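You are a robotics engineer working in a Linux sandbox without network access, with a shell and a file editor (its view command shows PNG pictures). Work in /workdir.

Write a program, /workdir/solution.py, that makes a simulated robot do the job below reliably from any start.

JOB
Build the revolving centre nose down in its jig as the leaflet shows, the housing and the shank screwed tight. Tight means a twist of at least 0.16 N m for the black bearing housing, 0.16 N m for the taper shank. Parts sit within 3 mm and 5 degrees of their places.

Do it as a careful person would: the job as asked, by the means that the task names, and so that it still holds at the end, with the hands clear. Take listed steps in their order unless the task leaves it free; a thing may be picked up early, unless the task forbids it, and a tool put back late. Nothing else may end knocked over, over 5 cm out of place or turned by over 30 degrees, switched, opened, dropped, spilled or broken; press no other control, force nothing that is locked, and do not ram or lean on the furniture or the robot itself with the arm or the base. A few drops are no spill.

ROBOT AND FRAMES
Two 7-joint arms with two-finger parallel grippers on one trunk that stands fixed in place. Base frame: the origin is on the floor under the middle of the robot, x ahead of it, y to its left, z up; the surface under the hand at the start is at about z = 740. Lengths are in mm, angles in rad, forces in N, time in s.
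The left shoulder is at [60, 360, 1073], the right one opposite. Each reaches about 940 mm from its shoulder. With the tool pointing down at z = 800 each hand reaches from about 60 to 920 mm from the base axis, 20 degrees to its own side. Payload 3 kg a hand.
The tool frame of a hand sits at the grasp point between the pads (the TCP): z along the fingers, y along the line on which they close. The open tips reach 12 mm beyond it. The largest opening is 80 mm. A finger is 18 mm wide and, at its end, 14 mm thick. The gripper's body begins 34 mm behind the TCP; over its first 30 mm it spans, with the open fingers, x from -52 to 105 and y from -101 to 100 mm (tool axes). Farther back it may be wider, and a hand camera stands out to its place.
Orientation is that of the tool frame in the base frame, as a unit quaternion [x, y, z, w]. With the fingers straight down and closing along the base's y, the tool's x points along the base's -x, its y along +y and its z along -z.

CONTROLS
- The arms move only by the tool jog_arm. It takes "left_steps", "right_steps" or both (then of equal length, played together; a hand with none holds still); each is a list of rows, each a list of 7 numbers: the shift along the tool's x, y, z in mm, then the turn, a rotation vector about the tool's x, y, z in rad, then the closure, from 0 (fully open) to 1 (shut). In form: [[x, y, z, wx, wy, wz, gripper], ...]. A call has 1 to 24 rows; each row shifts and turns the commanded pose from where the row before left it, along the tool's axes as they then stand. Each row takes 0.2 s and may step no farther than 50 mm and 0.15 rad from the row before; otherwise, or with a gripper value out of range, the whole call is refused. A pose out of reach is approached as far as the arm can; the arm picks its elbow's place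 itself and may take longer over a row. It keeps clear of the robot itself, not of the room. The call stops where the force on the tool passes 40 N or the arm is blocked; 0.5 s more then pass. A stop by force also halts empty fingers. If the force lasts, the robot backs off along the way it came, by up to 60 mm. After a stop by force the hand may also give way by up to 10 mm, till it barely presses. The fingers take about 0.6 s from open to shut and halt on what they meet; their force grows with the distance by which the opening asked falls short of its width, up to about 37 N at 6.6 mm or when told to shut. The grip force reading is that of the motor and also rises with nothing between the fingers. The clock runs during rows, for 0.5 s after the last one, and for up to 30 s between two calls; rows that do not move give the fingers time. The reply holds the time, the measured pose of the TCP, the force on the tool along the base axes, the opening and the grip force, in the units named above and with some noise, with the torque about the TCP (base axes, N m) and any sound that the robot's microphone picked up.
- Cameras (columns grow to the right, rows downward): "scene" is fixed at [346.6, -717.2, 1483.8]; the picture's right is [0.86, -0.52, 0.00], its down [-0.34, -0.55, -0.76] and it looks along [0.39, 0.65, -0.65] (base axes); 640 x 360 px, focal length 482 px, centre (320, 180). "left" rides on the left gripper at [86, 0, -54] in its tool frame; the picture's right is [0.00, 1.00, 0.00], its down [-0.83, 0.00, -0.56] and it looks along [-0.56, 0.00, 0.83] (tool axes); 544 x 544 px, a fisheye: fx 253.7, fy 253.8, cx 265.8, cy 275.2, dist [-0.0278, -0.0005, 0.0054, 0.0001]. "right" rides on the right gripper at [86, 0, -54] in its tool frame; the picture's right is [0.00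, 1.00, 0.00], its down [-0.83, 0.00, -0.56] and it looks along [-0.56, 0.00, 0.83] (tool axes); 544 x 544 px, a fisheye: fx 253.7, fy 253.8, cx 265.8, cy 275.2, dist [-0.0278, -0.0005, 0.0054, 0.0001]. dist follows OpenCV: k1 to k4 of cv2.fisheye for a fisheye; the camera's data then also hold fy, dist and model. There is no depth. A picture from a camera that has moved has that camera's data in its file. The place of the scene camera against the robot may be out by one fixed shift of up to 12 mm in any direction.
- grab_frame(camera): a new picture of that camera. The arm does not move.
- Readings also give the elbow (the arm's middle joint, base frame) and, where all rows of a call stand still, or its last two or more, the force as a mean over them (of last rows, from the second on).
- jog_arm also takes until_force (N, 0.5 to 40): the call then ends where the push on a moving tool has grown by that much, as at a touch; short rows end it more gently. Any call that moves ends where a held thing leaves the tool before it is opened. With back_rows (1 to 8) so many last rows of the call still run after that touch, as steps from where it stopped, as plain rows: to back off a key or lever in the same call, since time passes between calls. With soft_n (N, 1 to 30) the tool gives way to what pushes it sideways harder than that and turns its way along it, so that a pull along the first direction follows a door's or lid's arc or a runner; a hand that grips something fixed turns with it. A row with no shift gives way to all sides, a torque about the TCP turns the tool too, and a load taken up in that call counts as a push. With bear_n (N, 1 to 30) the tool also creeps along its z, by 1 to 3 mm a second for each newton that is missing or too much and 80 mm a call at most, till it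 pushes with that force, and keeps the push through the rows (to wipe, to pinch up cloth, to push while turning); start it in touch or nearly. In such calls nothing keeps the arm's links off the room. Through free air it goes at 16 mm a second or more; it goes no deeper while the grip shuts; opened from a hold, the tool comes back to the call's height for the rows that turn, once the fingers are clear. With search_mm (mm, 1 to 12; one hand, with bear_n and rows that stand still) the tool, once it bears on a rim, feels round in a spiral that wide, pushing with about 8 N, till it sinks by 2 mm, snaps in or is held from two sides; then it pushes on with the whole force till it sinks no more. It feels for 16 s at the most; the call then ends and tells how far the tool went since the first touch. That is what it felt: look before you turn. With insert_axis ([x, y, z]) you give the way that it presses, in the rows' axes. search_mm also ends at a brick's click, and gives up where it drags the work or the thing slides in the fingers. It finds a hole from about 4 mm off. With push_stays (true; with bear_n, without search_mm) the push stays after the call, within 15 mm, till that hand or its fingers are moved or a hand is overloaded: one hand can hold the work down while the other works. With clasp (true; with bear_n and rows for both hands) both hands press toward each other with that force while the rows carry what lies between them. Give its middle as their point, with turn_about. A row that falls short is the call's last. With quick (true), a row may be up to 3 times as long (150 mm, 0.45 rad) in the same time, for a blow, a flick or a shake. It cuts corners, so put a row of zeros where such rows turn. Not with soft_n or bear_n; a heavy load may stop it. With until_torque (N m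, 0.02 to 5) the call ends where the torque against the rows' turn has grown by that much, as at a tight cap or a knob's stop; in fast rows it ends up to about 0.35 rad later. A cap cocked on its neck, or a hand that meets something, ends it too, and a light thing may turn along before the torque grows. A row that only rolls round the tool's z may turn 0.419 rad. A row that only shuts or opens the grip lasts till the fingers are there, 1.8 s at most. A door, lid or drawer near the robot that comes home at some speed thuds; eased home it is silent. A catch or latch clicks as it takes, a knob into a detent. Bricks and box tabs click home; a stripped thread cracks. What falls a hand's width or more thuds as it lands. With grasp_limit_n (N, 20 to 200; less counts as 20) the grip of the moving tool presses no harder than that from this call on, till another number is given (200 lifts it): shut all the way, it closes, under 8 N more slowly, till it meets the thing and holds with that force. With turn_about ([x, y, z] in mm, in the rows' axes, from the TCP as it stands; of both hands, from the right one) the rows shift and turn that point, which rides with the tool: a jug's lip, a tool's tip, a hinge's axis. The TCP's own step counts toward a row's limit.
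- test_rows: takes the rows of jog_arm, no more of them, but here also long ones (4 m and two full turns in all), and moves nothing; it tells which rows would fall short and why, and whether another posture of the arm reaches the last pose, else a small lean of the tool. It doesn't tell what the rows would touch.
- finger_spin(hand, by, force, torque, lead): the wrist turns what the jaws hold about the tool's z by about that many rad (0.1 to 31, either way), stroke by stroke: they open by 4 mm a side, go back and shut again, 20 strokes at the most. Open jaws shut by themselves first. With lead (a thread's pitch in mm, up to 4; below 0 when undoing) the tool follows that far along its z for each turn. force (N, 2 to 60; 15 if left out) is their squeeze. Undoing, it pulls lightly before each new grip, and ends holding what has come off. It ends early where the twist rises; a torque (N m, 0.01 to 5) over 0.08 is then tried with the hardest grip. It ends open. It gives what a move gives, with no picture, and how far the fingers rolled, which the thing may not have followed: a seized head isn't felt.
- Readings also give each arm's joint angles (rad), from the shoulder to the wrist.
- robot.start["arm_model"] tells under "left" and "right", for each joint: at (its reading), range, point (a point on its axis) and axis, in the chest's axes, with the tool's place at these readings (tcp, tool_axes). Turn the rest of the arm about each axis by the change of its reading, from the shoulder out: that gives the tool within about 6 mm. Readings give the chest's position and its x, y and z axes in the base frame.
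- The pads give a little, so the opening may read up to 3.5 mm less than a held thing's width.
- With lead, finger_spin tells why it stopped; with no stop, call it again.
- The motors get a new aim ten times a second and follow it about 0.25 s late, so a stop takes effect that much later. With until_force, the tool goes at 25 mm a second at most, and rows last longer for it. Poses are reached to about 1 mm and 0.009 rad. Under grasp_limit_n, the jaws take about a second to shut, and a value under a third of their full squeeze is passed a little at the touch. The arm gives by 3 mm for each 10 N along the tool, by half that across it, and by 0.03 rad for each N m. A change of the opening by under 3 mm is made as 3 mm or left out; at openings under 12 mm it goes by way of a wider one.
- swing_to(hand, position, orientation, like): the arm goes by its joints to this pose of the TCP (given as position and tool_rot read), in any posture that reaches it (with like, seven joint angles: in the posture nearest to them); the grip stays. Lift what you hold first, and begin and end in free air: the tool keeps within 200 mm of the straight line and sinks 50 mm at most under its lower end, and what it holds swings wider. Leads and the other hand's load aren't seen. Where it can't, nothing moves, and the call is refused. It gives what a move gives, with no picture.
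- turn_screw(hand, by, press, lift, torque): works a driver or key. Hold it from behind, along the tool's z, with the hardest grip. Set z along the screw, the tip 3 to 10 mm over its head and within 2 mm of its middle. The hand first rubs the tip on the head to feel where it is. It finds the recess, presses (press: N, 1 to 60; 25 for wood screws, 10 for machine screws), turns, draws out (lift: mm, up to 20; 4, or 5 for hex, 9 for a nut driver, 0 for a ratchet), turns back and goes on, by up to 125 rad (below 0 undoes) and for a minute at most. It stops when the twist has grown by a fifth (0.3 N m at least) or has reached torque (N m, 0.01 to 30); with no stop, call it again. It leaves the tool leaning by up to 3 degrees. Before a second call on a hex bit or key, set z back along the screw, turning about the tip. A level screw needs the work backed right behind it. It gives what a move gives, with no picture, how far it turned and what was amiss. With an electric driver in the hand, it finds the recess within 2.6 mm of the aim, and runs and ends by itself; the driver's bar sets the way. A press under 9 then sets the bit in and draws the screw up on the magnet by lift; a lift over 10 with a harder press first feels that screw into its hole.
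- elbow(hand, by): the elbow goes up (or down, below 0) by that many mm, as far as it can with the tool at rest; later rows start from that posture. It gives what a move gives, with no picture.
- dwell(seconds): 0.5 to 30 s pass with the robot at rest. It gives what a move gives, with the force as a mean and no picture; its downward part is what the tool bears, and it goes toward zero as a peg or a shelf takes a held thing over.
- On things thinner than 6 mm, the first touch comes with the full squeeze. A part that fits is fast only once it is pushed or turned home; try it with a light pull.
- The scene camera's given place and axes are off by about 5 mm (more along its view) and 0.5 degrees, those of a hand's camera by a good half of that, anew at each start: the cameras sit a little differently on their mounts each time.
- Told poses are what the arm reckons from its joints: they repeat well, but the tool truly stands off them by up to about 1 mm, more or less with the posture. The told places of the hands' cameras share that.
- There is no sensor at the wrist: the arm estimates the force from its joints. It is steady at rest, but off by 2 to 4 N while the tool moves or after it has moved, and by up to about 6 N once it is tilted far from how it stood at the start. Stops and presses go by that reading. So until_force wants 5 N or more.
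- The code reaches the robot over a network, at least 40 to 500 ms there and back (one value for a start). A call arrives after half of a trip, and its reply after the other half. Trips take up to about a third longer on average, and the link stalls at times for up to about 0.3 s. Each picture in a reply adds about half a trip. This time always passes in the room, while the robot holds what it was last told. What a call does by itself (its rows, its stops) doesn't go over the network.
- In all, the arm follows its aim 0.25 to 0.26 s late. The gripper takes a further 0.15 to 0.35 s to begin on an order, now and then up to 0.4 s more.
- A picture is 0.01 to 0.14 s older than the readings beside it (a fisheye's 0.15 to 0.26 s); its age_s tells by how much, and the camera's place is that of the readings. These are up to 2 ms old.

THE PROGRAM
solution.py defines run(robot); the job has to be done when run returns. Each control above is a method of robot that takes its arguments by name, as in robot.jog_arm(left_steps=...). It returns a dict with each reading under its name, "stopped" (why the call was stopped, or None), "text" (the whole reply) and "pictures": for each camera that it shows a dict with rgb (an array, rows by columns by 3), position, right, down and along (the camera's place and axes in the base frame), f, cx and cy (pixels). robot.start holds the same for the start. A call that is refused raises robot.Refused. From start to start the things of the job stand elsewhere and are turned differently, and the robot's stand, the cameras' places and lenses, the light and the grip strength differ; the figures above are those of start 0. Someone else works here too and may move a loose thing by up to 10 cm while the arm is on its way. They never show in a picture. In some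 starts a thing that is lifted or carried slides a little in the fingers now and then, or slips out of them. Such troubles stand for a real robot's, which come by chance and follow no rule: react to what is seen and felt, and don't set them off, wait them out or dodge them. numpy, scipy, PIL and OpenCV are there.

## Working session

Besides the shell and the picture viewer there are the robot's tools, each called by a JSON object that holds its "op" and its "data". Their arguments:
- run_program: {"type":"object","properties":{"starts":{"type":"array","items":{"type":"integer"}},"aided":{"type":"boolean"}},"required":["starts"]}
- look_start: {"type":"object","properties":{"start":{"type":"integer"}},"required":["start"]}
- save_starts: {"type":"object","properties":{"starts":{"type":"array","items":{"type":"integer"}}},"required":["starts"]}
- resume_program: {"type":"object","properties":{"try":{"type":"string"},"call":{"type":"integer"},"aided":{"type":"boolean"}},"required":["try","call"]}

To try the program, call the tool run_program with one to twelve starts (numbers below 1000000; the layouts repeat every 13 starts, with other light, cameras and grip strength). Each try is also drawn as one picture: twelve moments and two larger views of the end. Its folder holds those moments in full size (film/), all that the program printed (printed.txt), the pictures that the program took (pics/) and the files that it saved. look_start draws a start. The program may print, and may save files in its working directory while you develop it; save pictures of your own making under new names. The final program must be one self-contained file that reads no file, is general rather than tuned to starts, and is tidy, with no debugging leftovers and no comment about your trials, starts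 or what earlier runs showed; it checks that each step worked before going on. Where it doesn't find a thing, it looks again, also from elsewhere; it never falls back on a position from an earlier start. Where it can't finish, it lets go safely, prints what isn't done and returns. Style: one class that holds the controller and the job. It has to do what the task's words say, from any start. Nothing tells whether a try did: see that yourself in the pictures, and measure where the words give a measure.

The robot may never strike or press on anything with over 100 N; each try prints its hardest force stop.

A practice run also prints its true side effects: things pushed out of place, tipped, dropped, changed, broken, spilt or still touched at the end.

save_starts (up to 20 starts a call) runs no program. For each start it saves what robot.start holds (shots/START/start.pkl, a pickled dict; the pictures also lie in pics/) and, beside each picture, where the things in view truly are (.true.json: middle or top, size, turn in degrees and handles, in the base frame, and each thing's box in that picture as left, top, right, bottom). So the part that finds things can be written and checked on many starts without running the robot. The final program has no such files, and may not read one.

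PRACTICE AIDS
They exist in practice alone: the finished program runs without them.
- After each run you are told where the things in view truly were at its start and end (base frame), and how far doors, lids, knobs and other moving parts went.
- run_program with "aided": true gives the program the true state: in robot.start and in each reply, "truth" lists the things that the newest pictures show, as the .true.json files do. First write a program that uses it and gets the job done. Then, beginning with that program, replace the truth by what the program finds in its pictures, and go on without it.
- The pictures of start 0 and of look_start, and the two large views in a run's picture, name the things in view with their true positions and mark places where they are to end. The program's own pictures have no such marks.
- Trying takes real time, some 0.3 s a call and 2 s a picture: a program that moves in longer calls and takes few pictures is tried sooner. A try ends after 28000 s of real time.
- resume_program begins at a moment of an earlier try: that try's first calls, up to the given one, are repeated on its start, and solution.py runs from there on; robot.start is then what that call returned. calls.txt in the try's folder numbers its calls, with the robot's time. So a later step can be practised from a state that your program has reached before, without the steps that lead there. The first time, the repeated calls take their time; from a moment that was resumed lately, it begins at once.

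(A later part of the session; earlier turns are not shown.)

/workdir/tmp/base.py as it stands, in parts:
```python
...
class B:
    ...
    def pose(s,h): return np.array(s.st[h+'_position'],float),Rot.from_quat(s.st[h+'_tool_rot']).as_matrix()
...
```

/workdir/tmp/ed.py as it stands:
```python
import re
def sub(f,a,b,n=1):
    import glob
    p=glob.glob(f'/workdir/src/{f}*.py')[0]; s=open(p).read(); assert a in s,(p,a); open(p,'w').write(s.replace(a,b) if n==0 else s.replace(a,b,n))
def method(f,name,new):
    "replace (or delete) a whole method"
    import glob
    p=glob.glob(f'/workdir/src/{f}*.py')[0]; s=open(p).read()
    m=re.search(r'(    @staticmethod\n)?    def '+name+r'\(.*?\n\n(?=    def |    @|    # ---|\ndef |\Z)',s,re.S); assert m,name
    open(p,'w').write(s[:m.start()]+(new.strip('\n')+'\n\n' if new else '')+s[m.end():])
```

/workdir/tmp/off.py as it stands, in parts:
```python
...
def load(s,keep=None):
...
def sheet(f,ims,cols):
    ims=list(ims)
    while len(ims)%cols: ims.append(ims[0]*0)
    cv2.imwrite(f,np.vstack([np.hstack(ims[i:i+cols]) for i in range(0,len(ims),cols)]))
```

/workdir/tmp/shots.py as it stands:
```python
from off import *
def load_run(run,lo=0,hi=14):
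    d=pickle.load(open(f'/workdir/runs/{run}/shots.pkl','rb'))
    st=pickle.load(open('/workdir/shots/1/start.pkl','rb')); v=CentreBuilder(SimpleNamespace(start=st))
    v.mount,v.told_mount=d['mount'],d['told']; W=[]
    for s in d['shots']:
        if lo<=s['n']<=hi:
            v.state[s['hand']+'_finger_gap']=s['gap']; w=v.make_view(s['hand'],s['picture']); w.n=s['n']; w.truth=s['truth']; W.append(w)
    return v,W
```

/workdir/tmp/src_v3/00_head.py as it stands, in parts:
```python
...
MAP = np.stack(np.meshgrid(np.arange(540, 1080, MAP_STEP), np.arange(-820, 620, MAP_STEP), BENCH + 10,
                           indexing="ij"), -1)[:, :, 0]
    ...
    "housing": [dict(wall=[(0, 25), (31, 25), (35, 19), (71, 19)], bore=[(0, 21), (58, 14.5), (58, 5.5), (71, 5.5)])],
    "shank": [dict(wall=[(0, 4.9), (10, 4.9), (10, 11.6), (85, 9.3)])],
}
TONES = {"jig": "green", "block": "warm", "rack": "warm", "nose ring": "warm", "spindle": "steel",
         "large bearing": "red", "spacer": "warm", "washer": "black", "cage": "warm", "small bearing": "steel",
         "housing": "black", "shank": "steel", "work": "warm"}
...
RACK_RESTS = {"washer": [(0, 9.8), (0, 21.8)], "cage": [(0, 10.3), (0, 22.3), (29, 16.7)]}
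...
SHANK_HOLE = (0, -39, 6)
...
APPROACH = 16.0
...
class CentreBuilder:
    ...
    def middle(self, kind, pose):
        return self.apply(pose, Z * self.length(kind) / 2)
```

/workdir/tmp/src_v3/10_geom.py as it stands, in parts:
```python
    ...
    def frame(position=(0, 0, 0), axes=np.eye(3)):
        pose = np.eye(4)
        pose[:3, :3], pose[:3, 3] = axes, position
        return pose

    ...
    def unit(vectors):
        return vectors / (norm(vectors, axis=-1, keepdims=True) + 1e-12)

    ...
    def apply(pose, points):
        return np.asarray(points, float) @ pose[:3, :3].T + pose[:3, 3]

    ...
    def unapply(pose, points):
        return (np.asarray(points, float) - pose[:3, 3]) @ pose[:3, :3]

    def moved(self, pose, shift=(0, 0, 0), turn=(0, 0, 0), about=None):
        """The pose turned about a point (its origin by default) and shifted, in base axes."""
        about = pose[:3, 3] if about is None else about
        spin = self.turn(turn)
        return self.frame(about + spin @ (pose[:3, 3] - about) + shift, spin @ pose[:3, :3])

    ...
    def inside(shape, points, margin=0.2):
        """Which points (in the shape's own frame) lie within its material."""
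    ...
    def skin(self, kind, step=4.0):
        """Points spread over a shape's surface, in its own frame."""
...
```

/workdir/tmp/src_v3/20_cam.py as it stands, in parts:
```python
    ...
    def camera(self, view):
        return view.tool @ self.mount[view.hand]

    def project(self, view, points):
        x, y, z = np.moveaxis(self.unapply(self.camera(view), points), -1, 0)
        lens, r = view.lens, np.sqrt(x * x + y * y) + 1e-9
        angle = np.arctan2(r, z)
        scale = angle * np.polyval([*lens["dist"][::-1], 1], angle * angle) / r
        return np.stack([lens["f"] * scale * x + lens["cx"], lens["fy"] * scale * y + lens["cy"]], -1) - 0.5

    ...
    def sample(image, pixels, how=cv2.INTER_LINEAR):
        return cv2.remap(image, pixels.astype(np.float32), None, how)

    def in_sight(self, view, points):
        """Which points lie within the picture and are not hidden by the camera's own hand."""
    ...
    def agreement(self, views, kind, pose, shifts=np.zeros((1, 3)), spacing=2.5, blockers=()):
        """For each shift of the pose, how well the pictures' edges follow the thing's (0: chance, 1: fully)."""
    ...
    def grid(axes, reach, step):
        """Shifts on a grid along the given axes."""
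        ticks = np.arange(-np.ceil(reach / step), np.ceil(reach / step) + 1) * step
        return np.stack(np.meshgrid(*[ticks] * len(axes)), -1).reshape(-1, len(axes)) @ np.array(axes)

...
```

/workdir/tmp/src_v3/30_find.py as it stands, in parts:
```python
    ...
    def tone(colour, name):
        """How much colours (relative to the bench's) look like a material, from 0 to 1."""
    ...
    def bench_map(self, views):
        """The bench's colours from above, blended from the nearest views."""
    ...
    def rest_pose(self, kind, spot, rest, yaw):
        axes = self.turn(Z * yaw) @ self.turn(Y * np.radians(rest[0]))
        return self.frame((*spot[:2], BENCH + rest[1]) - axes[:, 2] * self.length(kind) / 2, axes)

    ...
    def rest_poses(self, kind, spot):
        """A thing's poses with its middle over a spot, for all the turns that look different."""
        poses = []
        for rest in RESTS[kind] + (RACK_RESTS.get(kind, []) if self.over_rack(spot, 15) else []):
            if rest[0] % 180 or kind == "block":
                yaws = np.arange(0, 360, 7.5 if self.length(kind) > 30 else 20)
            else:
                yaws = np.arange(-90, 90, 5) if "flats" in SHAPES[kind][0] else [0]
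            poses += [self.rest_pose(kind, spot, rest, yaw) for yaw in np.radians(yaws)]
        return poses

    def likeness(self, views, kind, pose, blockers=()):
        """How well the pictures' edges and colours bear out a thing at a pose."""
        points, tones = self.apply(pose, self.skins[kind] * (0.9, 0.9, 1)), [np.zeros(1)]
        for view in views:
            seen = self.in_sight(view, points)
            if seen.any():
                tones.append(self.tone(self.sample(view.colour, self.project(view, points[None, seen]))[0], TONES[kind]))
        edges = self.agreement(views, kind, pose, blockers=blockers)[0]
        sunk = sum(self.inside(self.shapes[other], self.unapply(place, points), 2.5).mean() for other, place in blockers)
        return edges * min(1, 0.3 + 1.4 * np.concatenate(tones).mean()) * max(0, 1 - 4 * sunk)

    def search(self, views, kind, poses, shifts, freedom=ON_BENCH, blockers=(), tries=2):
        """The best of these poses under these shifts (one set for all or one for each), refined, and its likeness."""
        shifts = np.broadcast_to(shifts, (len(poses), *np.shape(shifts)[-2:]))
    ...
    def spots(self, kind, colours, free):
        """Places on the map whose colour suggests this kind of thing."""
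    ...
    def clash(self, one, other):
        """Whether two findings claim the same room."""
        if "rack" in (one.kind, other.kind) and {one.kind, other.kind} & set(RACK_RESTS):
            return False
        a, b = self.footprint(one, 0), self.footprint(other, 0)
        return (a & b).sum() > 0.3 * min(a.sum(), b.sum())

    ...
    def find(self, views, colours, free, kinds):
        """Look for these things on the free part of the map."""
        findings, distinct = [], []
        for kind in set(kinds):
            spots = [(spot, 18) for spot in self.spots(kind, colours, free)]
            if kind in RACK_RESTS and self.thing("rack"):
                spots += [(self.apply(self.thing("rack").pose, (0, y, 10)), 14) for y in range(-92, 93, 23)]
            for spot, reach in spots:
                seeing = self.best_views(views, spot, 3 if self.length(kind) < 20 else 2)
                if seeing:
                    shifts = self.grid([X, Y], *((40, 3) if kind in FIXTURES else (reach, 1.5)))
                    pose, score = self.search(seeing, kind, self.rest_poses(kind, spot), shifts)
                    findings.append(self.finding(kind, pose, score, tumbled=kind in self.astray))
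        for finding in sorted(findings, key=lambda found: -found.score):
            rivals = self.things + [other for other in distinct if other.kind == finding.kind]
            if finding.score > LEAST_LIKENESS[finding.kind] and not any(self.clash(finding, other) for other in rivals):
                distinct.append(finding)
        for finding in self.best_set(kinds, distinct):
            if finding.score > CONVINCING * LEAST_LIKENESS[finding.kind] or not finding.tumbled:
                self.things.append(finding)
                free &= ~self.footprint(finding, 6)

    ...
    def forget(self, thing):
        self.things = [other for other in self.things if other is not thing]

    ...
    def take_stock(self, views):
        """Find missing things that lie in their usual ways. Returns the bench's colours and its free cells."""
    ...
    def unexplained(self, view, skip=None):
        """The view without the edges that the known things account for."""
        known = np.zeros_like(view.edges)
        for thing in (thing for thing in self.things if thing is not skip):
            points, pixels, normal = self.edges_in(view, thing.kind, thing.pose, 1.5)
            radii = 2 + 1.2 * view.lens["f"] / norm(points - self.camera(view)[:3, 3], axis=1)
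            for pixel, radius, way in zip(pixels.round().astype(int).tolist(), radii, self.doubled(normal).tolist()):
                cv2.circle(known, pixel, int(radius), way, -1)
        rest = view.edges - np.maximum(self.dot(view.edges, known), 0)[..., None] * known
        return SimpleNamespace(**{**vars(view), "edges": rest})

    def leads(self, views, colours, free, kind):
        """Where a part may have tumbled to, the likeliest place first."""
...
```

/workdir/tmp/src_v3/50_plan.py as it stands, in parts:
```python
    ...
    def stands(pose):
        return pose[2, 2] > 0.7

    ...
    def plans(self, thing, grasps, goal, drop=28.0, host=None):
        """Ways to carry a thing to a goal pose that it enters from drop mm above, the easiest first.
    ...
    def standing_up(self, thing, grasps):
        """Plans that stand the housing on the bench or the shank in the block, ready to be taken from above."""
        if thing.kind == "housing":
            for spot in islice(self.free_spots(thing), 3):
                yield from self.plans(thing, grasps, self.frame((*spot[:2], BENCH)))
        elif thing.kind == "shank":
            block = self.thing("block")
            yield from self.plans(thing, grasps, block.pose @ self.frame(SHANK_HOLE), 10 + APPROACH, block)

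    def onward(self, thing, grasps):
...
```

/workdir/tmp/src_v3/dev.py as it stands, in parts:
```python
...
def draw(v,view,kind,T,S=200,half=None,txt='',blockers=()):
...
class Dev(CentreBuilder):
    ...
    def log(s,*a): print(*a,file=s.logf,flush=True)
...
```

View /workdir/tmp/a.png

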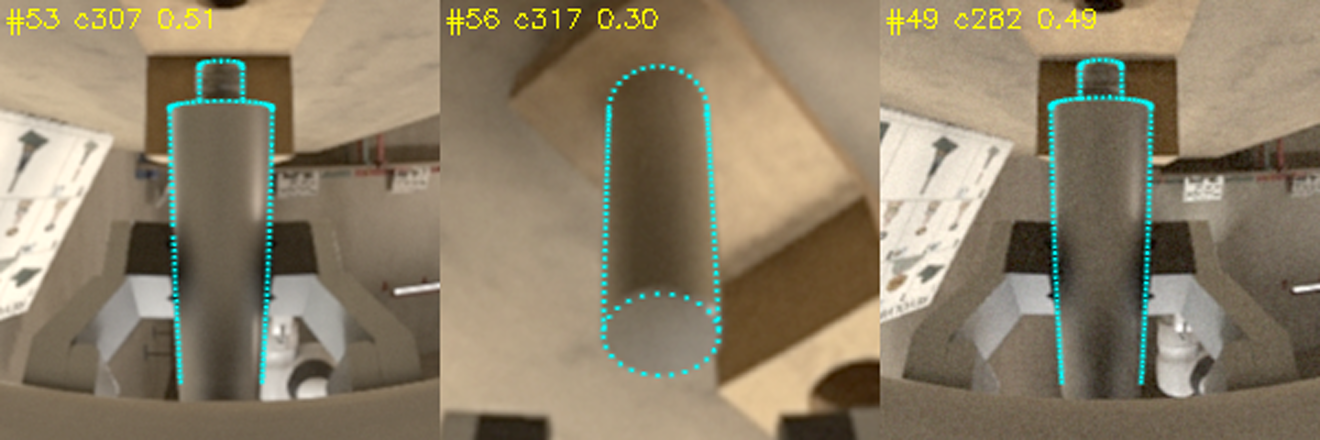

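```bash
cd /workdir && cat > tmp/hold.py <<'E'
import sys,re,numpy as np,glob
np.set_printoptions(precision=1,suppress=True)
num=lambda s:np.array([float(x) for x in re.findall(r'-?\d+\.?\d*',s)])
from collections import Counter
n=Counter()
for r in sorted(sum((glob.glob(f'/workdir/runs/{p}_*') for p in sys.argv[1:]),[])):
    L=open(f'{r}/log.txt').read().splitlines()
    for i,l in enumerate(L):
        if '<expect' in l and 'true' in L[i+1]:
            e=num(l)[:3]; ms=[re.match(r'\s*fit#\d+ (.*?) \[(.*?)\] d .*? tilt (\S+) score (\S+) true \[(.*?)\] tilt (\d+)',L[i+k]) for k in (1,2)]
            m=ms[0]; ch='grip changed' in L[i+3]; n[m[1]]+=1
            if ch or np.linalg.norm(num(m[5])-e)>2.5 or min(abs(int(m[6])-t) for t in (0,84,91,97))>2:
                print(r[14:],L[i-1].split()[0],m[1].ljust(9),'true-exp',num(m[5])-e,'t',m[6],'| fits',*[f'{num(k[2])-e} t{k[3]} {k[4]}' for k in ms if k],'CH' if ch else '')
print(n)
E
python3 tmp/hold.py 016 017 018 019 020
```

```text
016_start12 265 shank     true-exp [-0.7 -0.5 -0.8] t 0 | fits [-3.8  0.   0.5] t0.3 0.68 [-3.8  0.   0.5] t0.3 0.68 CH
016_start2 31 nose ring true-exp [-0.8 -0.3 -2. ] t 4 | fits [ 0.   0.  -1.8] t1.7 0.68 [ 0.  -0.2 -1.4] t3.4 0.69 
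016_start2 53 spindle   true-exp [-1.4 -0.6 -2.3] t 89 | fits [ 0.  -0.  -1.6] t87.6 0.58 [-0.1 -0.1 -1.9] t88.5 0.58 CH
016_start2 69 spindle   true-exp [-1.4 -0.2  1.8] t 0 | fits [-1.2  1.1  1.4] t1.3 0.46 [ 0.2 -0.1  1.4] t1.8 0.50 CH
016_start2 289 shank     true-exp [-0.5 -0.4  0.2] t 0 | fits [-2.8 -0.6  0.8] t0.4 0.60 [-2.6 -0.6  0.8] t1.3 0.61 CH
016_start3 191 housing   true-exp [ 2.   0.2 -5. ] t 109 | fits [ 0.   0.  -0.9] t82.4 0.46 [ 0.5  0.1 -4.8] t72.3 0.61 CH
016_start5 209 housing   true-exp [ 2.7 -0.2 -0.5] t 101 | fits [-0.1  0.1  1. ] t83.4 0.50 [ 0.2 -0.1 -1.5] t78.7 0.61 CH
017_start1 196 housing   true-exp [0.7 0.3 0. ] t 100 | fits [0.  0.  1.5] t81.7 0.52 [0.  0.  1.5] t81.7 0.52 CH
017_start1 263 shank     true-exp [ 0.   0.  -0.5] t 1 | fits [-0.5 -3.3  0.7] t0.7 0.48 [-0.6 -3.4  0.7] t0.7 0.48 CH
017_start12 269 shank     true-exp [ 0.3 -1.1  1. ] t 0 | fits [-2.2 -1.8  1.6] t0.7 0.68 [-2.1 -1.7  1.6] t0.6 0.68 CH
017_start3 350 housing   true-exp [-0.  -2.6 -3.5] t 106 | fits [ 0.   0.  -0.5] t83.4 0.43 [ 0.  -0.2 -3.5] t75.3 0.56 CH
017_start3 432 shank     true-exp [-0.  -0.8 -0.5] t 1 | fits [-0.2 -2.9  0.7] t1.1 0.50 [-0.2 -4.2  1. ] t6.5 0.54 CH
017_start4 30 nose ring true-exp [-0.5 -1.2 -3.4] t 1 | fits [ 0.   0.  -2.9] t0.6 0.56 [ 0.1  0.  -4.1] t0.6 0.71 CH
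017_start6 260 shank     true-exp [-0.6 -0.7 -0.3] t 0 | fits [-1.  -1.8  0.6] t1.6 0.47 [-1.1 -1.9  0.6] t1.5 0.47 CH
017_start7 48 spindle   true-exp [ 1.7 -0.5  0.1] t 1 | fits [-0.3  0.5 -4.7] t1.2 0.78 [-0.3  0.5 -6.1] t2.6 0.82 CH
018_start10 85 spindle   true-exp [0.8 0.4 1.4] t 0 | fits [-0.  -1.7  1.2] t1.8 0.42 [-0.  -4.3  1.8] t4.4 0.43 CH
018_start10 448 shank     true-exp [0.3 0.  0.9] t 2 | fits [-1.  -5.3  1.7] t1.0 0.55 [-0.5 -2.9  2. ] t7.1 0.52 CH
018_start10 454 shank     true-exp [1.1 5.1 0.9] t 1 | fits [-0.2 -1.1  1.4] t0.5 0.58 [-0.3 -1.4  1.5] t1.3 0.60 CH
018_start13 458 shank     true-exp [-1.  -1.9 -0.6] t 0 | fits [-0.9 -5.1  0.8] t2.0 0.48 [-0.9 -5.   0.8] t3.3 0.48 CH
018_start13 523 shank     true-exp [-0.8 -1.1  0.1] t 0 | fits [-0.8 -4.2  0.9] t0.5 0.43 [-0.8 -4.3  0.9] t0.5 0.43 CH
018_start13 541 shank     true-exp [-1.6 -1.8  1.4] t 0 | fits [ 0.  0. -0.] t0.0 0.29 [ 0.  0. -0.] t0.0 0.29 
018_start19 30 nose ring true-exp [ 0.7 -2.8  0.5] t 0 | fits [ 0.   0.  -1.2] t0.2 0.66 [ 0.   0.  -1.2] t0.2 0.66 
018_start9 169 spindle   true-exp [  0.8   2.7 -15.4] t 67 | fits [ 0.3  0.1 -3.2] t83.8 0.12 [  0.5   2.9 -16.5] t69.0 0.53 CH
019_start11 89 spindle   true-exp [-0.8  3.7 -1.1] t 3 | fits [ 0.   2.1 -0.7] t1.8 0.45 [ 0.   2.8 -0.9] t4.2 0.51 CH
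019_start11 382 shank     true-exp [-0.3  0.8  0.9] t 0 | fits [-1.  -5.5  1.6] t0.6 0.55 [-1.  -5.4  1.7] t2.4 0.58 CH
019_start18 78 spindle   true-exp [-0.2 -1.1 -1.8] t 1 | fits [-0.  -2.3 -0.6] t0.9 0.49 [-0.  -2.2 -0.6] t1.0 0.49 CH
019_start18 495 housing   true-exp [-1.6  0.4 -3.7] t 108 | fits [0.1 0.1 1.5] t84.4 0.53 [-1.2  0.6 -6.1] t69.6 0.65 CH
019_start19 62 nose ring true-exp [1.5 0.6 2. ] t 0 | fits [-0.  -0.   1.9] t0.2 0.59 [-0.   0.   1.9] t0.2 0.59 
019_start19 425 housing   true-exp [ 2.2 -0.8 -1.1] t 1 | fits [-0.2  0.3 -0.7] t0.3 0.55 [ 0.1 -0.1 -0.5] t0.9 0.55 
019_start19 518 shank     true-exp [ 1.  -2.4 -0.4] t 92 | fits [ 0.  -0.   0.2] t88.5 0.58 [-0.  -0.1  0.1] t89.5 0.61 
019_start19 533 shank     true-exp [ 0.9 -0.4 -2.1] t 1 | fits [-0.8 -1.3 -1.4] t1.2 0.68 [-1.1 -1.9 -1.2] t3.6 0.68 CH
019_start8 415 shank     true-exp [-0.1 -0.2 -1.6] t 0 | fits [ 0.  -4.1  0.3] t0.4 0.55 [-0.  -0.2  0.7] t17.3 0.48 CH
020_start21 53 spindle   true-exp [-0.3  0.2  1.8] t 1 | fits [-0.  -0.5  1.1] t1.3 0.48 [-0.  -0.5  1.2] t1.2 0.48 CH
020_start21 307 shank     true-exp [-0.7  0.5  0.4] t 0 | fits [ 0.  -4.4  1.1] t0.8 0.51 [ 0.  -5.3  1.4] t3.8 0.53 CH
020_start22 225 housing   true-exp [-0.7 -0.4 -0.5] t 2 | fits [-0.1  0.9 -0.2] t0.7 0.46 [-0.1  1.6 -0.4] t2.8 0.49 CH
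020_start22 240 housing   true-exp [-0.9 -2.   1.5] t 0 | fits [0.  0.  0.4] t0.1 0.68 [0.  0.  0.2] t0.1 0.69 
020_start22 276 shank     true-exp [-0.1 -1.1 -0.6] t 1 | fits [-0.  -4.2  0.4] t0.4 0.50 [-0.  -3.4  0.3] t3.4 0.51 CH
020_start22 293 shank     true-exp [-0.7 -2.2  1.1] t 1 | fits [-0.  -0.  -0.1] t0.6 0.34 [ 0.  -0.  -0.1] t0.6 0.34 
020_start23 305 shank     true-exp [-0.4 -0.7 -0. ] t 0 | fits [-1.1 -6.3  0.8] t0.7 0.54 [-0.4 -2.   0.8] t9.7 0.50 CH
020_start24 300 shank     true-exp [ 0.4 -0.3  0.1] t 1 | fits [-0.6 -3.5  0.1] t0.1 0.48 [-0.7 -3.6  0.1] t0.2 0.48 CH
020_start26 421 shank     true-exp [-0.1  0.   0.2] t 1 | fits [-0.6 -3.2  0.9] t2.6 0.44 [-0.6 -3.2  0.8] t3.5 0.44 CH
020_start28 282 shank     true-exp [-1.   0.2 -0.3] t 0 | fits [-0.3 -5.7  0.8] t0.2 0.49 [ 0.4  8.5 -3.3] t10.9 0.38 CH
020_start28 290 shank     true-exp [-0.9  4.9  2.9] t 1 | fits [-0.1 -2.6  1.1] t0.8 0.29 [  0.2   3.4 -10.5] t15.4 0.29 CH
020_start28 296 shank     true-exp [-0.2  7.5  3.4] t 3 | fits [-0.  -1.   0.2] t0.7 0.33 [-0.1 -2.2 -9.4] t8.3 0.28 
Counter({'shank': 61, 'housing': 57, 'spindle': 35, 'nose ring': 31})
```

```bash
cd /workdir/tmp && cat off.py | head -30; cat > shank.py <<'E'
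from shots import *
import re,glob,os
num=lambda s:np.array([float(x) for x in re.findall(r'-?\d+\.?\d*',s)])
C=[]
for r in sorted(sum((glob.glob(f'/workdir/runs/{p}_*') for p in ('017','019','020')),[])):
    L=open(f'{r}/log.txt').read().splitlines()
    for i,l in enumerate(L):
        if '<expect' in l and 'shank' in L[i+1]:
            e=num(l)[:3]; n=int(L[i-1].split()[0])
            if 805<e[2]<825:
                v,W=load_run(os.path.basename(r),n,n); w=W[0]
                P=v.frame(e-Z*42.5)
                eye=v.camera(w)[:3,3]; d=(eye-e)*(1,1,0); D=norm(d); d/=D; side=np.cross(Z,d)
                out=[]
                for h in (5,14,20,26,32,62,70):
                    rr=np.arange(3,14,0.05); res=[]
                    for sgn in (-1,1):
                        c=rr/D; pts=P[:3,3]+(h+np.arange(-2,2.1,.5))[:,None,None]*Z+rr[:,None]*(c[:,None]*d+sgn*np.sqrt(1-c*c)[:,None]*side)
                        px=v.project(w,pts); g=(v.sample(w.dx,px,cv2.INTER_CUBIC).mean(0)**2).sum(-1)
                        m=(rr>4)&(rr<6.3) if h<10 else (rr>8.8)&(rr<13)
                        res.append(rr[m][g[m].argmax()])
                    out.append(np.mean(res))
                print(r[14:],n,round(D),np.round(out,2)); C.append(out); break
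print(np.median(C,0), np.interp((5,14,20,26,32,62,70),(0,10,10,85),(4.9,4.9,11.6,9.3)))
E
OMP_NUM_THREADS=1 python3 shank.py
```

```text
import sys,glob,pickle,time,json,re
exec(compile(''.join(open(f).read() for f in sorted(glob.glob('/workdir/src/[0-9]*.py'))),'/workdir/tmp/built.py','exec'))
open('/workdir/tmp/built.py','w').write(''.join(open(f).read() for f in sorted(glob.glob('/workdir/src/[0-9]*.py'))))
np.set_printoptions(precision=2,suppress=True,linewidth=200)
NAMES={'bronze nose ring':'nose ring','pointed spindle':'spindle','large ball bearing':'large bearing','bronze spacer':'spacer','black thrust washer':'washer','ball cage':'cage','small ball bearing':'small bearing','black bearing housing':'housing','taper shank':'shank'}
def load(s,keep=None):
    st,D=pickle.load(open(f'/workdir/runs/005_start{s}/data.pkl','rb'))
    v=CentreBuilder(SimpleNamespace(start=st))
    W=[v.make_view(h,st['pictures'][h]) for h in('left','right')]
    for w in W: w.tag='start'; w.truth=st['truth']
    for o in D:
        if keep and NAMES.get(o['tag'],o['tag']) not in (*keep,'survey'): continue
        w=v.make_view(o['hand'],o['pictures'][o['hand']]); w.tag=NAMES.get(o['tag'],o['tag']); w.truth=o['truth']; W.append(w)
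    for h in('left','right'): v.calibrate([w for w in W if w.hand==h and w.tag=='survey'])
    if keep: W=[w for w in W if w.tag in keep]
    return v,W,[(NAMES[t['name']],t) for t in st['truth'] if t['name'] in NAMES]
def draw(v,view,kind,T,S=200,half=None,txt='',blockers=()):
    P,uv,n=v.edges_in(view,kind,T,2.5,blockers)
    if not len(uv): return np.zeros((S,S,3),np.uint8)
    c=(uv.max(0)+uv.min(0))/2; half=half or (uv.max(0)-uv.min(0)).max()/2*1.2+3; s=S/2/half
    A=np.array([[s,0,S/2-s*c[0]],[0,s,S/2-s*c[1]]])
    im=cv2.warpAffine(np.ascontiguousarray(view.lens['rgb'][...,::-1]),A,(S,S),flags=cv2.INTER_CUBIC); im=(255*np.clip(im/200.,0,1)**.7).astype(np.uint8)
    for p in uv@A[:,:2].T+A[:,2]: cv2.circle(im,tuple((p*16).astype(int).tolist()),8,(255,255,0),-1,cv2.LINE_AA,4)
    cv2.putText(im,txt,(2,12),0,.4,(0,255,255),1)
    return im
def sheet(f,ims,cols):
    ims=list(ims)
    while len(ims)%cols: ims.append(ims[0]*0)
    cv2.imwrite(f,np.vstack([np.hstack(ims[i:i+cols]) for i in range(0,len(ims),cols)]))
017_start1 263 111 [ 5.95 11.75 11.3  11.17 10.75 10.25 10.6 ]
017_start12 269 110 [ 5.42 11.72 11.65 11.65 11.17 10.3  10.17]
017_start3 432 112 [ 5.65 12.2  12.05 11.7   9.97 10.95 10.67]
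017_start4 266 97 [ 5.5  11.7  11.5  11.4  11.25 10.32 11.55]
017_start6 260 103 [ 5.45 11.82 11.7  11.4  11.22  9.85  9.62]
017_start7 258 111 [ 5.65 11.82 12.47 11.52 11.05  9.95  9.7 ]
019_start11 382 106 [ 5.9  11.8  11.95 11.8  11.97 10.7  10.45]
019_start18 624 110 [ 5.6  11.95 11.82 11.4  11.32 10.1   9.95]
019_start19 533 102 [ 5.5  11.52 11.3  11.2  11.02  9.7   9.52]
019_start8 415 103 [ 5.87 12.   10.9  10.62 10.45 10.82 10.92]
020_start21 307 113 [ 6.1  12.12 11.97 11.82 11.62 11.25 10.42]
020_start22 276 104 [ 5.92 12.05 11.85 11.8  11.35 10.82 10.75]
020_start23 305 99 [ 5.87 11.4  11.3  12.17 11.77 11.05 10.67]
020_start24 300 101 [ 5.92 11.72 11.25 11.77 10.97 10.47 10.5 ]
020_start26 421 98 [ 5.9  11.7  11.42 11.77 11.5  11.42 10.52]
020_start28 282 109 [ 5.92 12.12 12.02 11.67  9.87 11.17  9.77]
[ 5.87 11.81 11.67 11.66 11.2  10.59 10.47] [ 4.9  11.48 11.29 11.11 10.93 10.01  9.76]
```

```bash
cd /workdir/tmp && cat > shank2.py <<'E'
from shots import *
import re,glob,os
num=lambda s:np.array([float(x) for x in re.findall(r'-?\d+\.?\d*',s)])
C=[]
for r in sorted(sum((glob.glob(f'/workdir/runs/{p}_*') for p in ('017','019','020')),[])):
    L=open(f'{r}/log.txt').read().splitlines()
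    for i,l in enumerate(L):
        if '<expect' in l and 'shank' in L[i+1]:
            e=num(l)[:3]; n=int(L[i-1].split()[0])
            if 805<e[2]<825:
                v,W=load_run(os.path.basename(r),n,n); C.append((v,W[0],v.frame(e-Z*42.5),r[14:])); break
def setm(v,a,b,c,h=10):
    v.shapes['shank']=[dict(wall=[(0,a),(h,a),(h,b),(85,c)])]
for a,b,c in [(4.9,11.6,9.3),(5.5,11.6,9.3),(5.9,11.6,9.3),(5.5,11.9,10),(5.8,11.9,9.6),(5.8,11.9,10),(5.8,11.9,10.4),(5.8,12.2,10),(6,12,10)]:
    S=[];B=[]
    for v,w,P,r in C:
        setm(v,a,b,c); d=v.unit((v.camera(w)[:3,3]-P[:3,3])*(1,1,0)); side=np.cross(Z,d)
        g=v.grid([side,Z],1.5,.25); s=v.agreement([w],'shank',P,g); S.append(s.max())
        Q,_=v.search([w],'shank',[v.moved(P,g[s.argmax()])],v.grid([d,Z],1,.5),np.hstack([[d,Z],np.zeros((2,3))])); B.append((Q-P)[:3,3]@d)
    print(a,b,c,round(np.mean(S),3),np.round(B,1))
for v,w,P,r in C: setm(v,5.8,11.9,10)
sheet('a.png',[draw(v,w,'shank',P,400,txt=r) for v,w,P,r in C[1::2]],4)
E
OMP_NUM_THREADS=1 python3 shank2.py
```

```text
4.9 11.6 9.3 0.578 [ 1.1  2.7  0.6 -0.7 -2.1  2.7 -0.8  3.  -1.  -1.6  0.9  0.1  1.3  0.3  2.6 -1.2]
5.5 11.6 9.3 0.596 [ 0.9  2.3 -0.3 -0.8  2.2  2.4 -1.   2.8 -1.2  0.4  0.8  0.9  0.9  1.3 -0.1  0.9]
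5.9 11.6 9.3 0.6 [ 0.4  2.3 -0.6 -0.9 -2.1  2.   1.   2.5 -1.4  0.5  0.5  0.5  0.4 -0.1 -0.4  0.6]
5.5 11.9 10 0.627 [ 0.8 -1.8 -1.2 -1.5 -1.1 -1.   1.4  0.1 -2.3  1.2  2.6  0.3  3.6  0.4 -0.2  1.9]
5.8 11.9 9.6 0.617 [-1.5 -0.4 -0.5  0.3  0.2 -0.3  2.9  0.2 -2.3  1.8  3.2  1.9  1.1 -2.1  0.7  2.8]
5.8 11.9 10 0.636 [ 0.6 -2.  -0.  -1.6 -1.2 -1.3  1.3  0.1 -2.6  1.   2.4  0.9  3.4  0.3 -0.1  1.8]
5.8 11.9 10.4 0.641 [-1.  -3.9 -0.2 -0.7 -2.4 -2.6 -0.5 -1.  -3.2 -0.3  0.7 -0.5  2.5  0.3 -1.5  1.2]
5.8 12.2 10 0.634 [-0.1 -3.2 -2.  -1.8 -2.4 -2.3  0.1 -1.6 -3.6 -0.1  0.8 -1.1  1.8 -0.6 -0.9  0.2]
6 12 10 0.642 [ 0.2 -2.5 -1.5 -1.7 -1.7 -1.9  0.9 -0.5 -3.1  0.4  1.2  0.   2.5 -0.3 -0.2  1.1]
```

View /workdir/tmp/a.png

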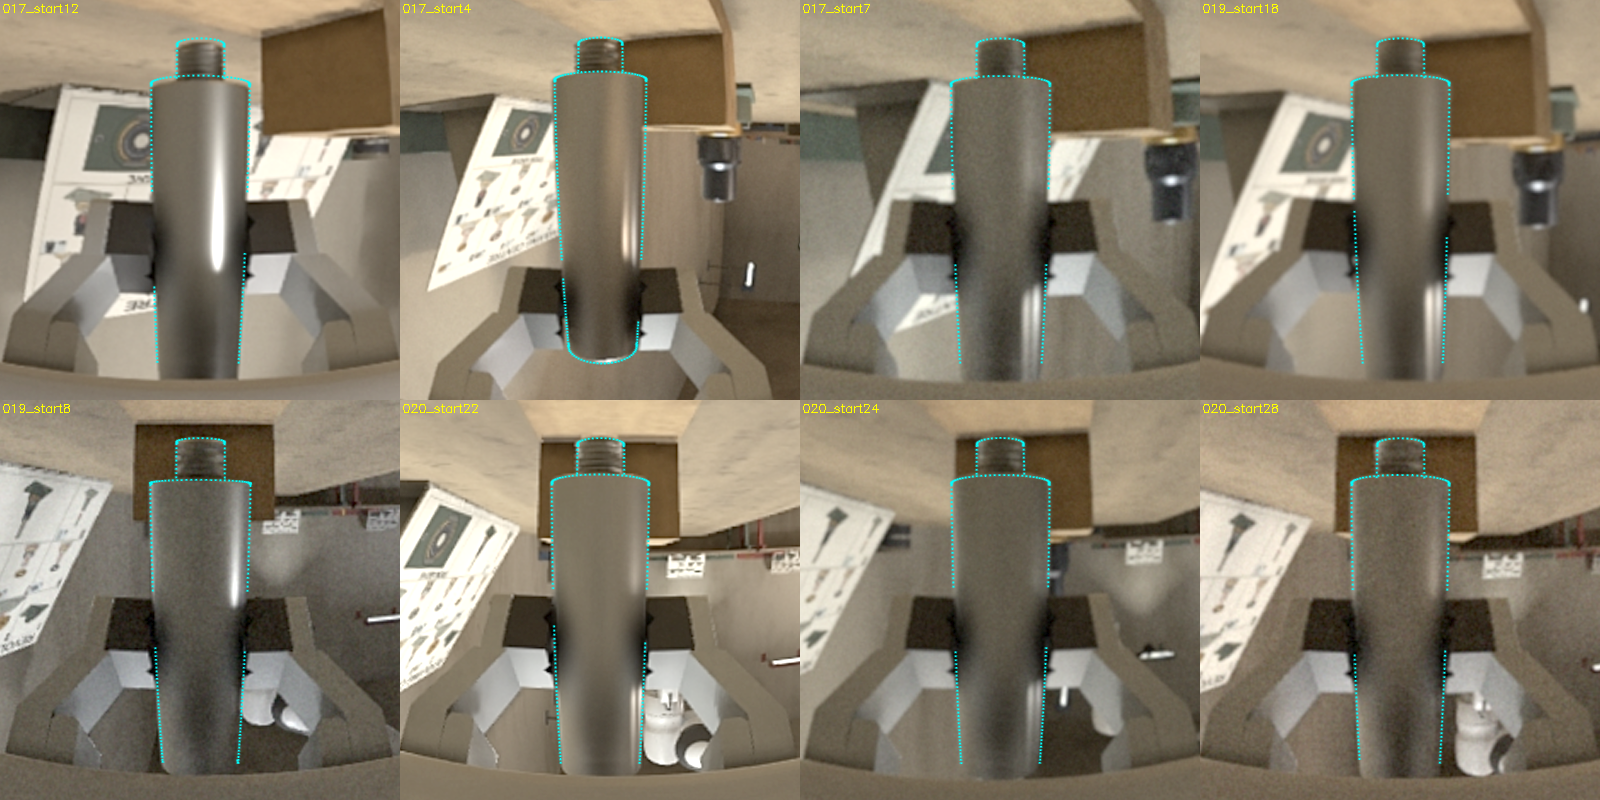

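```bash
cd /workdir && for r in 21 28; do awk '/done=9/{f=1} f' runs/020_start$r/log.txt | grep -E "leads|stock|fit#|trouble|follow_up|plan" | sed -n 12,48p | sed 's/stock.*missing/stock missing/; s/ d \[[^]]*\]//; s/true.*//' | cut -c1-170; echo; done
```

```text
  fit#55 shank [ 760.3  -345.63  787.98] tilt 0.0 score 0.30 
  fit#56 shank [ 760.32 -345.66  788.06] tilt 0.0 score 0.30 
  !! trouble the shank is not where it was seen
stock missing ['shank']
  !! leads shank 89s [930  24 781]66d 0.31 [906  18 767]63d 0.24 [925  23 751]89d 0.22 [919  -1 757]73d 0.22
 > follow_up
  fit#57 shank [941.42  10.1  751.2 ] tilt 88.6 score 0.26 
  fit#58 shank [941.11  11.36 751.13] tilt 88.6 score 0.26 
  fit#59 shank [934.08  22.03 771.84] tilt 72.6 score 0.25 
  fit#60 shank [933.88  23.01 771.69] tilt 74.3 score 0.24 
  fit#61 shank [929.79  22.58 777.56] tilt 64.7 score 0.14 
  fit#62 shank [928.93  38.73 751.2 ] tilt 88.6 score 0.17 
  fit#63 shank [929.46  39.53 751.21] tilt 88.6 score 0.17 
  fit#64 shank [912.71   4.68 767.57] tilt 59.4 score 0.30 
  fit#65 shank [913.82   3.32 766.66] tilt 59.4 score 0.30 
  fit#66 shank [905.73  13.8  766.55] tilt 63.3 score 0.03 
  fit#67 shank [924.5    9.91 751.2 ] tilt 88.6 score 0.18 
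  fit#68 shank [925.52   6.11 751.18] tilt 88.6 score 0.19 
  fit#69 shank [917.37  16.2  758.05] tilt 73.6 score 0.22 
  fit#70 shank [918.46  17.27 757.44] tilt 72.9 score 0.27 
  fit#71 shank [911.98   7.65 769.61] tilt 54.0 score 0.25 
  plan 14.4s None
  plan 13.6s None
  !! trouble there is no way to take the shank from where it lay
stock missing ['shank']
  !! leads shank 80s [978 -75 867]80d 0.33 [920  -8 763]68d 0.32 [958 -36 859]65d 0.28 [918  23 764]65d 0.27
 > follow_up
  fit#72 shank [999.12 -74.18 751.2 ] tilt 88.6 score 0.23 
  fit#73 shank [1003.09  -73.32  751.21] tilt 88.6 score 0.23 
  fit#74 shank [965.25 -78.79 858.62] tilt 66.6 score 0.40 
  fit#75 shank [963.75 -79.06 859.55] tilt 66.7 score 0.39 
  fit#76 shank [975.19 -79.24 871.82] tilt 78.3 score 0.06 
  fit#77 shank [932.98 -11.28 751.2 ] tilt 88.6 score 0.28 
  fit#78 shank [932.93 -10.17 751.19] tilt 88.6 score 0.26 
  fit#79 shank [931.19 -18.43 781.37] tilt 67.2 score 0.30 
  fit#80 shank [933.13 -18.24 781.4 ] tilt 66.4 score 0.36 
  fit#81 shank [918.62  -4.09 767.65] tilt 67.8 score 0.05 

  fit#51 shank [ 767.74 -349.53  815.22] tilt 0.8 score 0.29 
  fit#52 shank [ 768.08 -343.47  803.59] tilt 15.4 score 0.29 
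  fit#53 shank [ 764.2  -340.53  813.81] tilt 0.7 score 0.33 
  fit#54 shank [ 764.11 -341.65  804.24] tilt 8.3 score 0.28 
  fit#55 shank [ 769.14 -337.19  788.28] tilt 0.0 score 0.10 
  fit#56 shank [ 769.16 -337.53  788.33] tilt 0.0 score 0.10 
  !! trouble the shank is not where it was seen
stock missing ['shank']
  !! leads shank 88s [ 767 -338  798]1d 0.23 [819 -17 887]55d 0.12 [725 -30 806]55d 0.08 [ 795 -322  760]72d 0.07
 > follow_up
  fit#57 shank [ 767.54 -341.13  751.2 ] tilt 88.6 score 0.00 
  fit#58 shank [ 766.91 -341.12  751.19] tilt 88.6 score 0.00 
  fit#59 shank [ 768.33 -338.36  798.88] tilt 1.1 score 0.25 
  fit#60 shank [ 768.31 -338.45  799.  ] tilt 1.1 score 0.25 
  fit#61 shank [ 768.32 -338.42  799.  ] tilt 1.1 score 0.25 
  fit#62 shank [810.28  -3.55 751.2 ] tilt 88.6 score 0.12 
  fit#63 shank [810.59  -3.48 751.2 ] tilt 88.6 score 0.13 
  fit#64 shank [813.86 -25.43 783.9 ] tilt 73.9 score 0.10 
  fit#65 shank [814.56 -26.22 782.92] tilt 74.4 score 0.10 
  fit#66 shank [822.14 -15.93 891.27] tilt 54.6 score 0.05 
  fit#67 shank [738.51 -11.92 751.2 ] tilt 88.6 score 0.01 
  fit#68 shank [738.38 -11.92 751.2 ] tilt 88.6 score 0.02 
  fit#69 shank [737.36 -25.36 881.51] tilt 76.6 score 0.16 
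  fit#70 shank [738.29 -25.01 883.11] tilt 77.3 score 0.22 
  fit#71 shank [724.39 -33.17 803.89] tilt 55.8 score 0.02 
stock missing ['shank']
  !! leads shank 90s [954 -20 856]73d 0.32 [916  12 790]55d 0.31 [922  25 751]89d 0.25 [ 767 -338  798]0d 0.24
 > follow_up
  fit#72 shank [965.91 -36.87 751.2 ] tilt 88.6 score 0.27 
  fit#73 shank [965.91 -36.89 751.2 ] tilt 88.6 score 0.27 
  fit#74 shank [949.79  -7.35 854.82] tilt 67.0 score 0.28 
  fit#75 shank [949.77  -7.34 855.06] tilt 66.4 score 0.27 
  fit#76 shank [958.32 -23.42 858.57] tilt 72.7 score 0.22 
  fit#77 shank [938.72  25.27 751.2 ] tilt 88.6 score 0.16 
  fit#78 shank [939.02  25.9  751.15] tilt 88.6 score 0.16 
  fit#79 shank [921.69  25.41 757.23] tilt 72.4 score 0.27 
  fit#80 shank [922.59  23.77 756.55] tilt 72.0 score 0.27 
```

```bash
cd /workdir/tmp && grep -n -E "look|leads" ../runs/020_start21/log.txt | sed -n '/ 322 look/,+8p' | cut -c1-60; cat > m1.py <<'E'
from shots import *
v,W=load_run('020_start21',322,336)
d=pickle.load(open('/workdir/runs/020_start21/state319.pkl','rb'))
v.things,v.done,v.shapes,v.astray=d['things'],d['done'],d['shapes'],d['astray']; v.skins={k:v.skin(k) for k in v.shapes}
print([(t.kind,t.pose[:3,3].round(),t.pose[:3,1].round(2)) for t in v.things],[w.n for w in W])
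W=W[:6]
raw=v.bench_map(W); col,free=v.take_stock(W)
im=np.clip(np.exp(raw[...,:1]+raw[...,1:2]*np.array([0,-.25,.25])+raw[...,2:]*np.array([-.33,.17,.17]))*140,0,255).astype(np.uint8).copy()
cs,_=cv2.findContours(free.astype(np.uint8),cv2.RETR_LIST,cv2.CHAIN_APPROX_NONE); cv2.drawContours(im,cs,-1,(0,255,0),1)
for s in v.spots('shank',col,free): cv2.circle(im,tuple(((s-MAP[0,0])[1::-1]/2).astype(int).tolist()),4,(0,0,255),1); print(s)
cv2.imwrite('a.png',cv2.resize(im[::-1,::-1],None,fx=2,fy=2))
E
OMP_NUM_THREADS=1 python3 m1.py
```

```text
538:    322 look right
540:    324 look right
542:    326 look right
546:    330 look left
548:    332 look left
550:    334 look left
552:  !! leads shank 89s [930  24 781]66d 0.31 [906  18 767]
556:    337 look left
558:    339 look left
[('leaflet', array([950., -35., 740.]), array([-0.22,  0.97,  0.  ])), ('jig', array([770., -11., 740.]), array([0., 1., 0.])), ('block', array([ 760., -306.,  739.]), array([0., 1., 0.])), ('rack', array([807., 220., 740.]), array([-0.,  1.,  0.])), ('work', array([770., -11., 740.]), array([0., 1., 0.]))] [322, 324, 326, 330, 332, 334]
[902. -18. 750.]
[858. -18. 750.]
[882.  20. 750.]
[882. -56. 750.]
[928. -52. 750.]
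[830.  14. 750.]
[926.  18. 750.]
[820. -38. 750.]
[952. -16. 750.]
```

View /workdir/tmp/a.png

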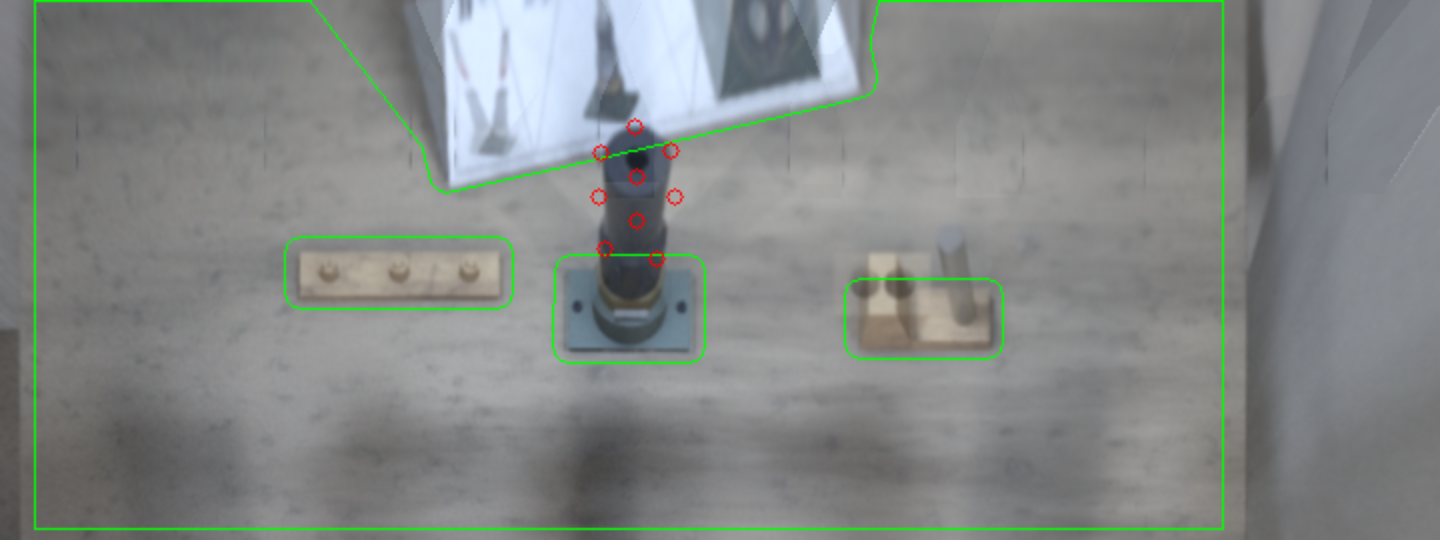

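```bash
cd /workdir/tmp && cat > e1.py <<'E'
from ed import *
sub('00','[(0, 4.9), (10, 4.9), (10, 11.6), (85, 9.3)]','[(0, 5.8), (10, 5.8), (10, 11.9), (85, 10)]')
method('30','bench_map','''
    def uncovered(self, view, things):
        """A mask of the picture that is 0 where these things are, and 1 elsewhere."""
        mask, lens = np.ones(view.colour.shape[:2], np.float32), view.lens
        for thing in things:
            pixels = self.project(view, self.apply(thing.pose, self.skins[thing.kind]))
            pixels = pixels[norm(pixels - (lens["cx"], lens["cy"]), axis=1) < 1.3 * lens["f"]]
            if len(pixels):
                cv2.fillConvexPoly(mask, cv2.convexHull(pixels.round().astype(np.int32)), 0)
        return cv2.erode(mask, np.ones((5, 5)))

    def bench_map(self, views):
        """The bench's colours from above, blended from the nearest views that see past the known things."""
        total, weights, known = 0, 1e-7, [thing for thing in self.things if thing.kind != "leaflet"]
        for view in views:
            pixels, nearness = self.project(view, MAP), 300 / norm(MAP - self.camera(view)[:3, 3], axis=-1)
            weight = self.in_sight(view, MAP) * self.sample(self.uncovered(view, known), pixels) * nearness ** 12
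            total = total + weight[..., None] * self.sample(view.colour, pixels)
            weights = weights + weight
        return (total / weights[..., None]).astype(np.float32)
''')
sub('30','''            poses += [self.rest_pose(kind, spot, rest, yaw) for yaw in np.radians(yaws)]
        return poses
''','''            poses += [self.rest_pose(kind, spot, rest, yaw) for yaw in np.radians(yaws)]
        return poses + [pose for pose in self.block_poses(kind) if norm(pose[:2, 3] - spot[:2]) < 10]

    def block_poses(self, kind):
        """How this kind of part stands in the block, if the block has a hole for it."""
        block = self.thing("block")
        return [block.pose @ self.frame(SHANK_HOLE)] if block and kind == "shank" else []
''')
method('30','likeness','''
    def likeness(self, views, kind, pose, blockers=()):
        """How well the pictures' edges and colours bear out a thing at a pose."""
        points, tones = self.apply(pose, self.skins[kind] * (0.9, 0.9, 1)), [np.zeros(1)]
        for view in views:
            pixels = self.project(view, points[None, self.in_sight(view, points)])
            if pixels.size:
                tones.append(self.tone(self.sample(view.colour, pixels)[0], TONES[kind]))
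        mirrors_bench = kind in ("spindle", "shank") and abs(pose[2, 2]) > 0.9
        colour = 1 if mirrors_bench else min(1, 0.3 + 1.4 * np.concatenate(tones).mean())
        sunk = sum(self.inside(self.shapes[name], self.unapply(place, points), 2.5).mean() for name, place in blockers)
        return self.agreement(views, kind, pose, blockers=blockers)[0] * colour * max(0, 1 - 4 * sunk)
''')
sub('30','''        if "rack" in (one.kind, other.kind) and {one.kind, other.kind} & set(RACK_RESTS):
            return False
''','''        if (other.kind == "rack" and one.kind in RACK_RESTS) or (one.kind == "shank" and self.stands(one.pose)):
            return one.kind == other.kind
''')
sub('30','''            for spot, reach in spots:
                seeing''','''            spots += [(pose[:3, 3], 3) for pose in self.block_poses(kind) if kind in self.astray]
            for spot, reach in spots:
                seeing''')
sub('30','''        return SimpleNamespace(**{**vars(view), "edges": rest})''','''        rest *= self.uncovered(view, [thing for thing in self.things if thing.kind == "leaflet"])[..., None]
        return SimpleNamespace(**{**vars(view), "edges": rest})''')
sub('50','''        elif thing.kind == "shank":
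            block = self.thing("block")
            yield from self.plans(thing, grasps, block.pose @ self.frame(SHANK_HOLE), 10 + APPROACH, block)
''','''        for goal in self.block_poses(thing.kind):
            yield from self.plans(thing, grasps, goal, 10 + APPROACH, self.thing("block"))
''')
E
python3 e1.py; cat >> m1.py <<'E'
print([(t.kind,v.middle(t.kind,t.pose).round(),round(t.score,2)) for t in v.things])
if v.thing('shank'): v.forget(v.thing('shank'))
t=time.time(); print([(v.middle(t.kind,t.pose).round(),t.pose[2,2].round(2),round(t.score,2)) for t in islice(v.leads(W,col,free,'shank'),4)],time.time()-t)
E
OMP_NUM_THREADS=1 python3 m1.py
```

```text
[('leaflet', array([950., -35., 740.]), array([-0.22,  0.97,  0.  ])), ('jig', array([770., -11., 740.]), array([0., 1., 0.])), ('block', array([ 760., -306.,  739.]), array([0., 1., 0.])), ('rack', array([807., 220., 740.]), array([-0.,  1.,  0.])), ('work', array([770., -11., 740.]), array([0., 1., 0.]))] [322, 324, 326, 330, 332, 334]
[('leaflet', array([1008.,  -22.,  873.]), 1.0), ('jig', array([770., -11., 760.]), np.float64(0.74)), ('block', array([ 760., -306.,  765.]), np.float64(0.81)), ('rack', array([807., 220., 751.]), np.float64(0.71)), ('work', array([770., -11., 800.]), 1.0), ('shank', array([ 760., -346.,  788.]), np.float64(0.68))]
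[(array([ 760., -346.,  788.]), np.float64(1.0), np.float64(0.67)), (array([ 739., -368.,  797.]), np.float64(1.0), np.float64(0.19)), (array([ 734., -351.,  795.]), np.float64(1.0), np.float64(0.19)), (array([ 741., -329.,  796.]), np.float64(1.0), np.float64(0.18))] 69.44516372680664
```

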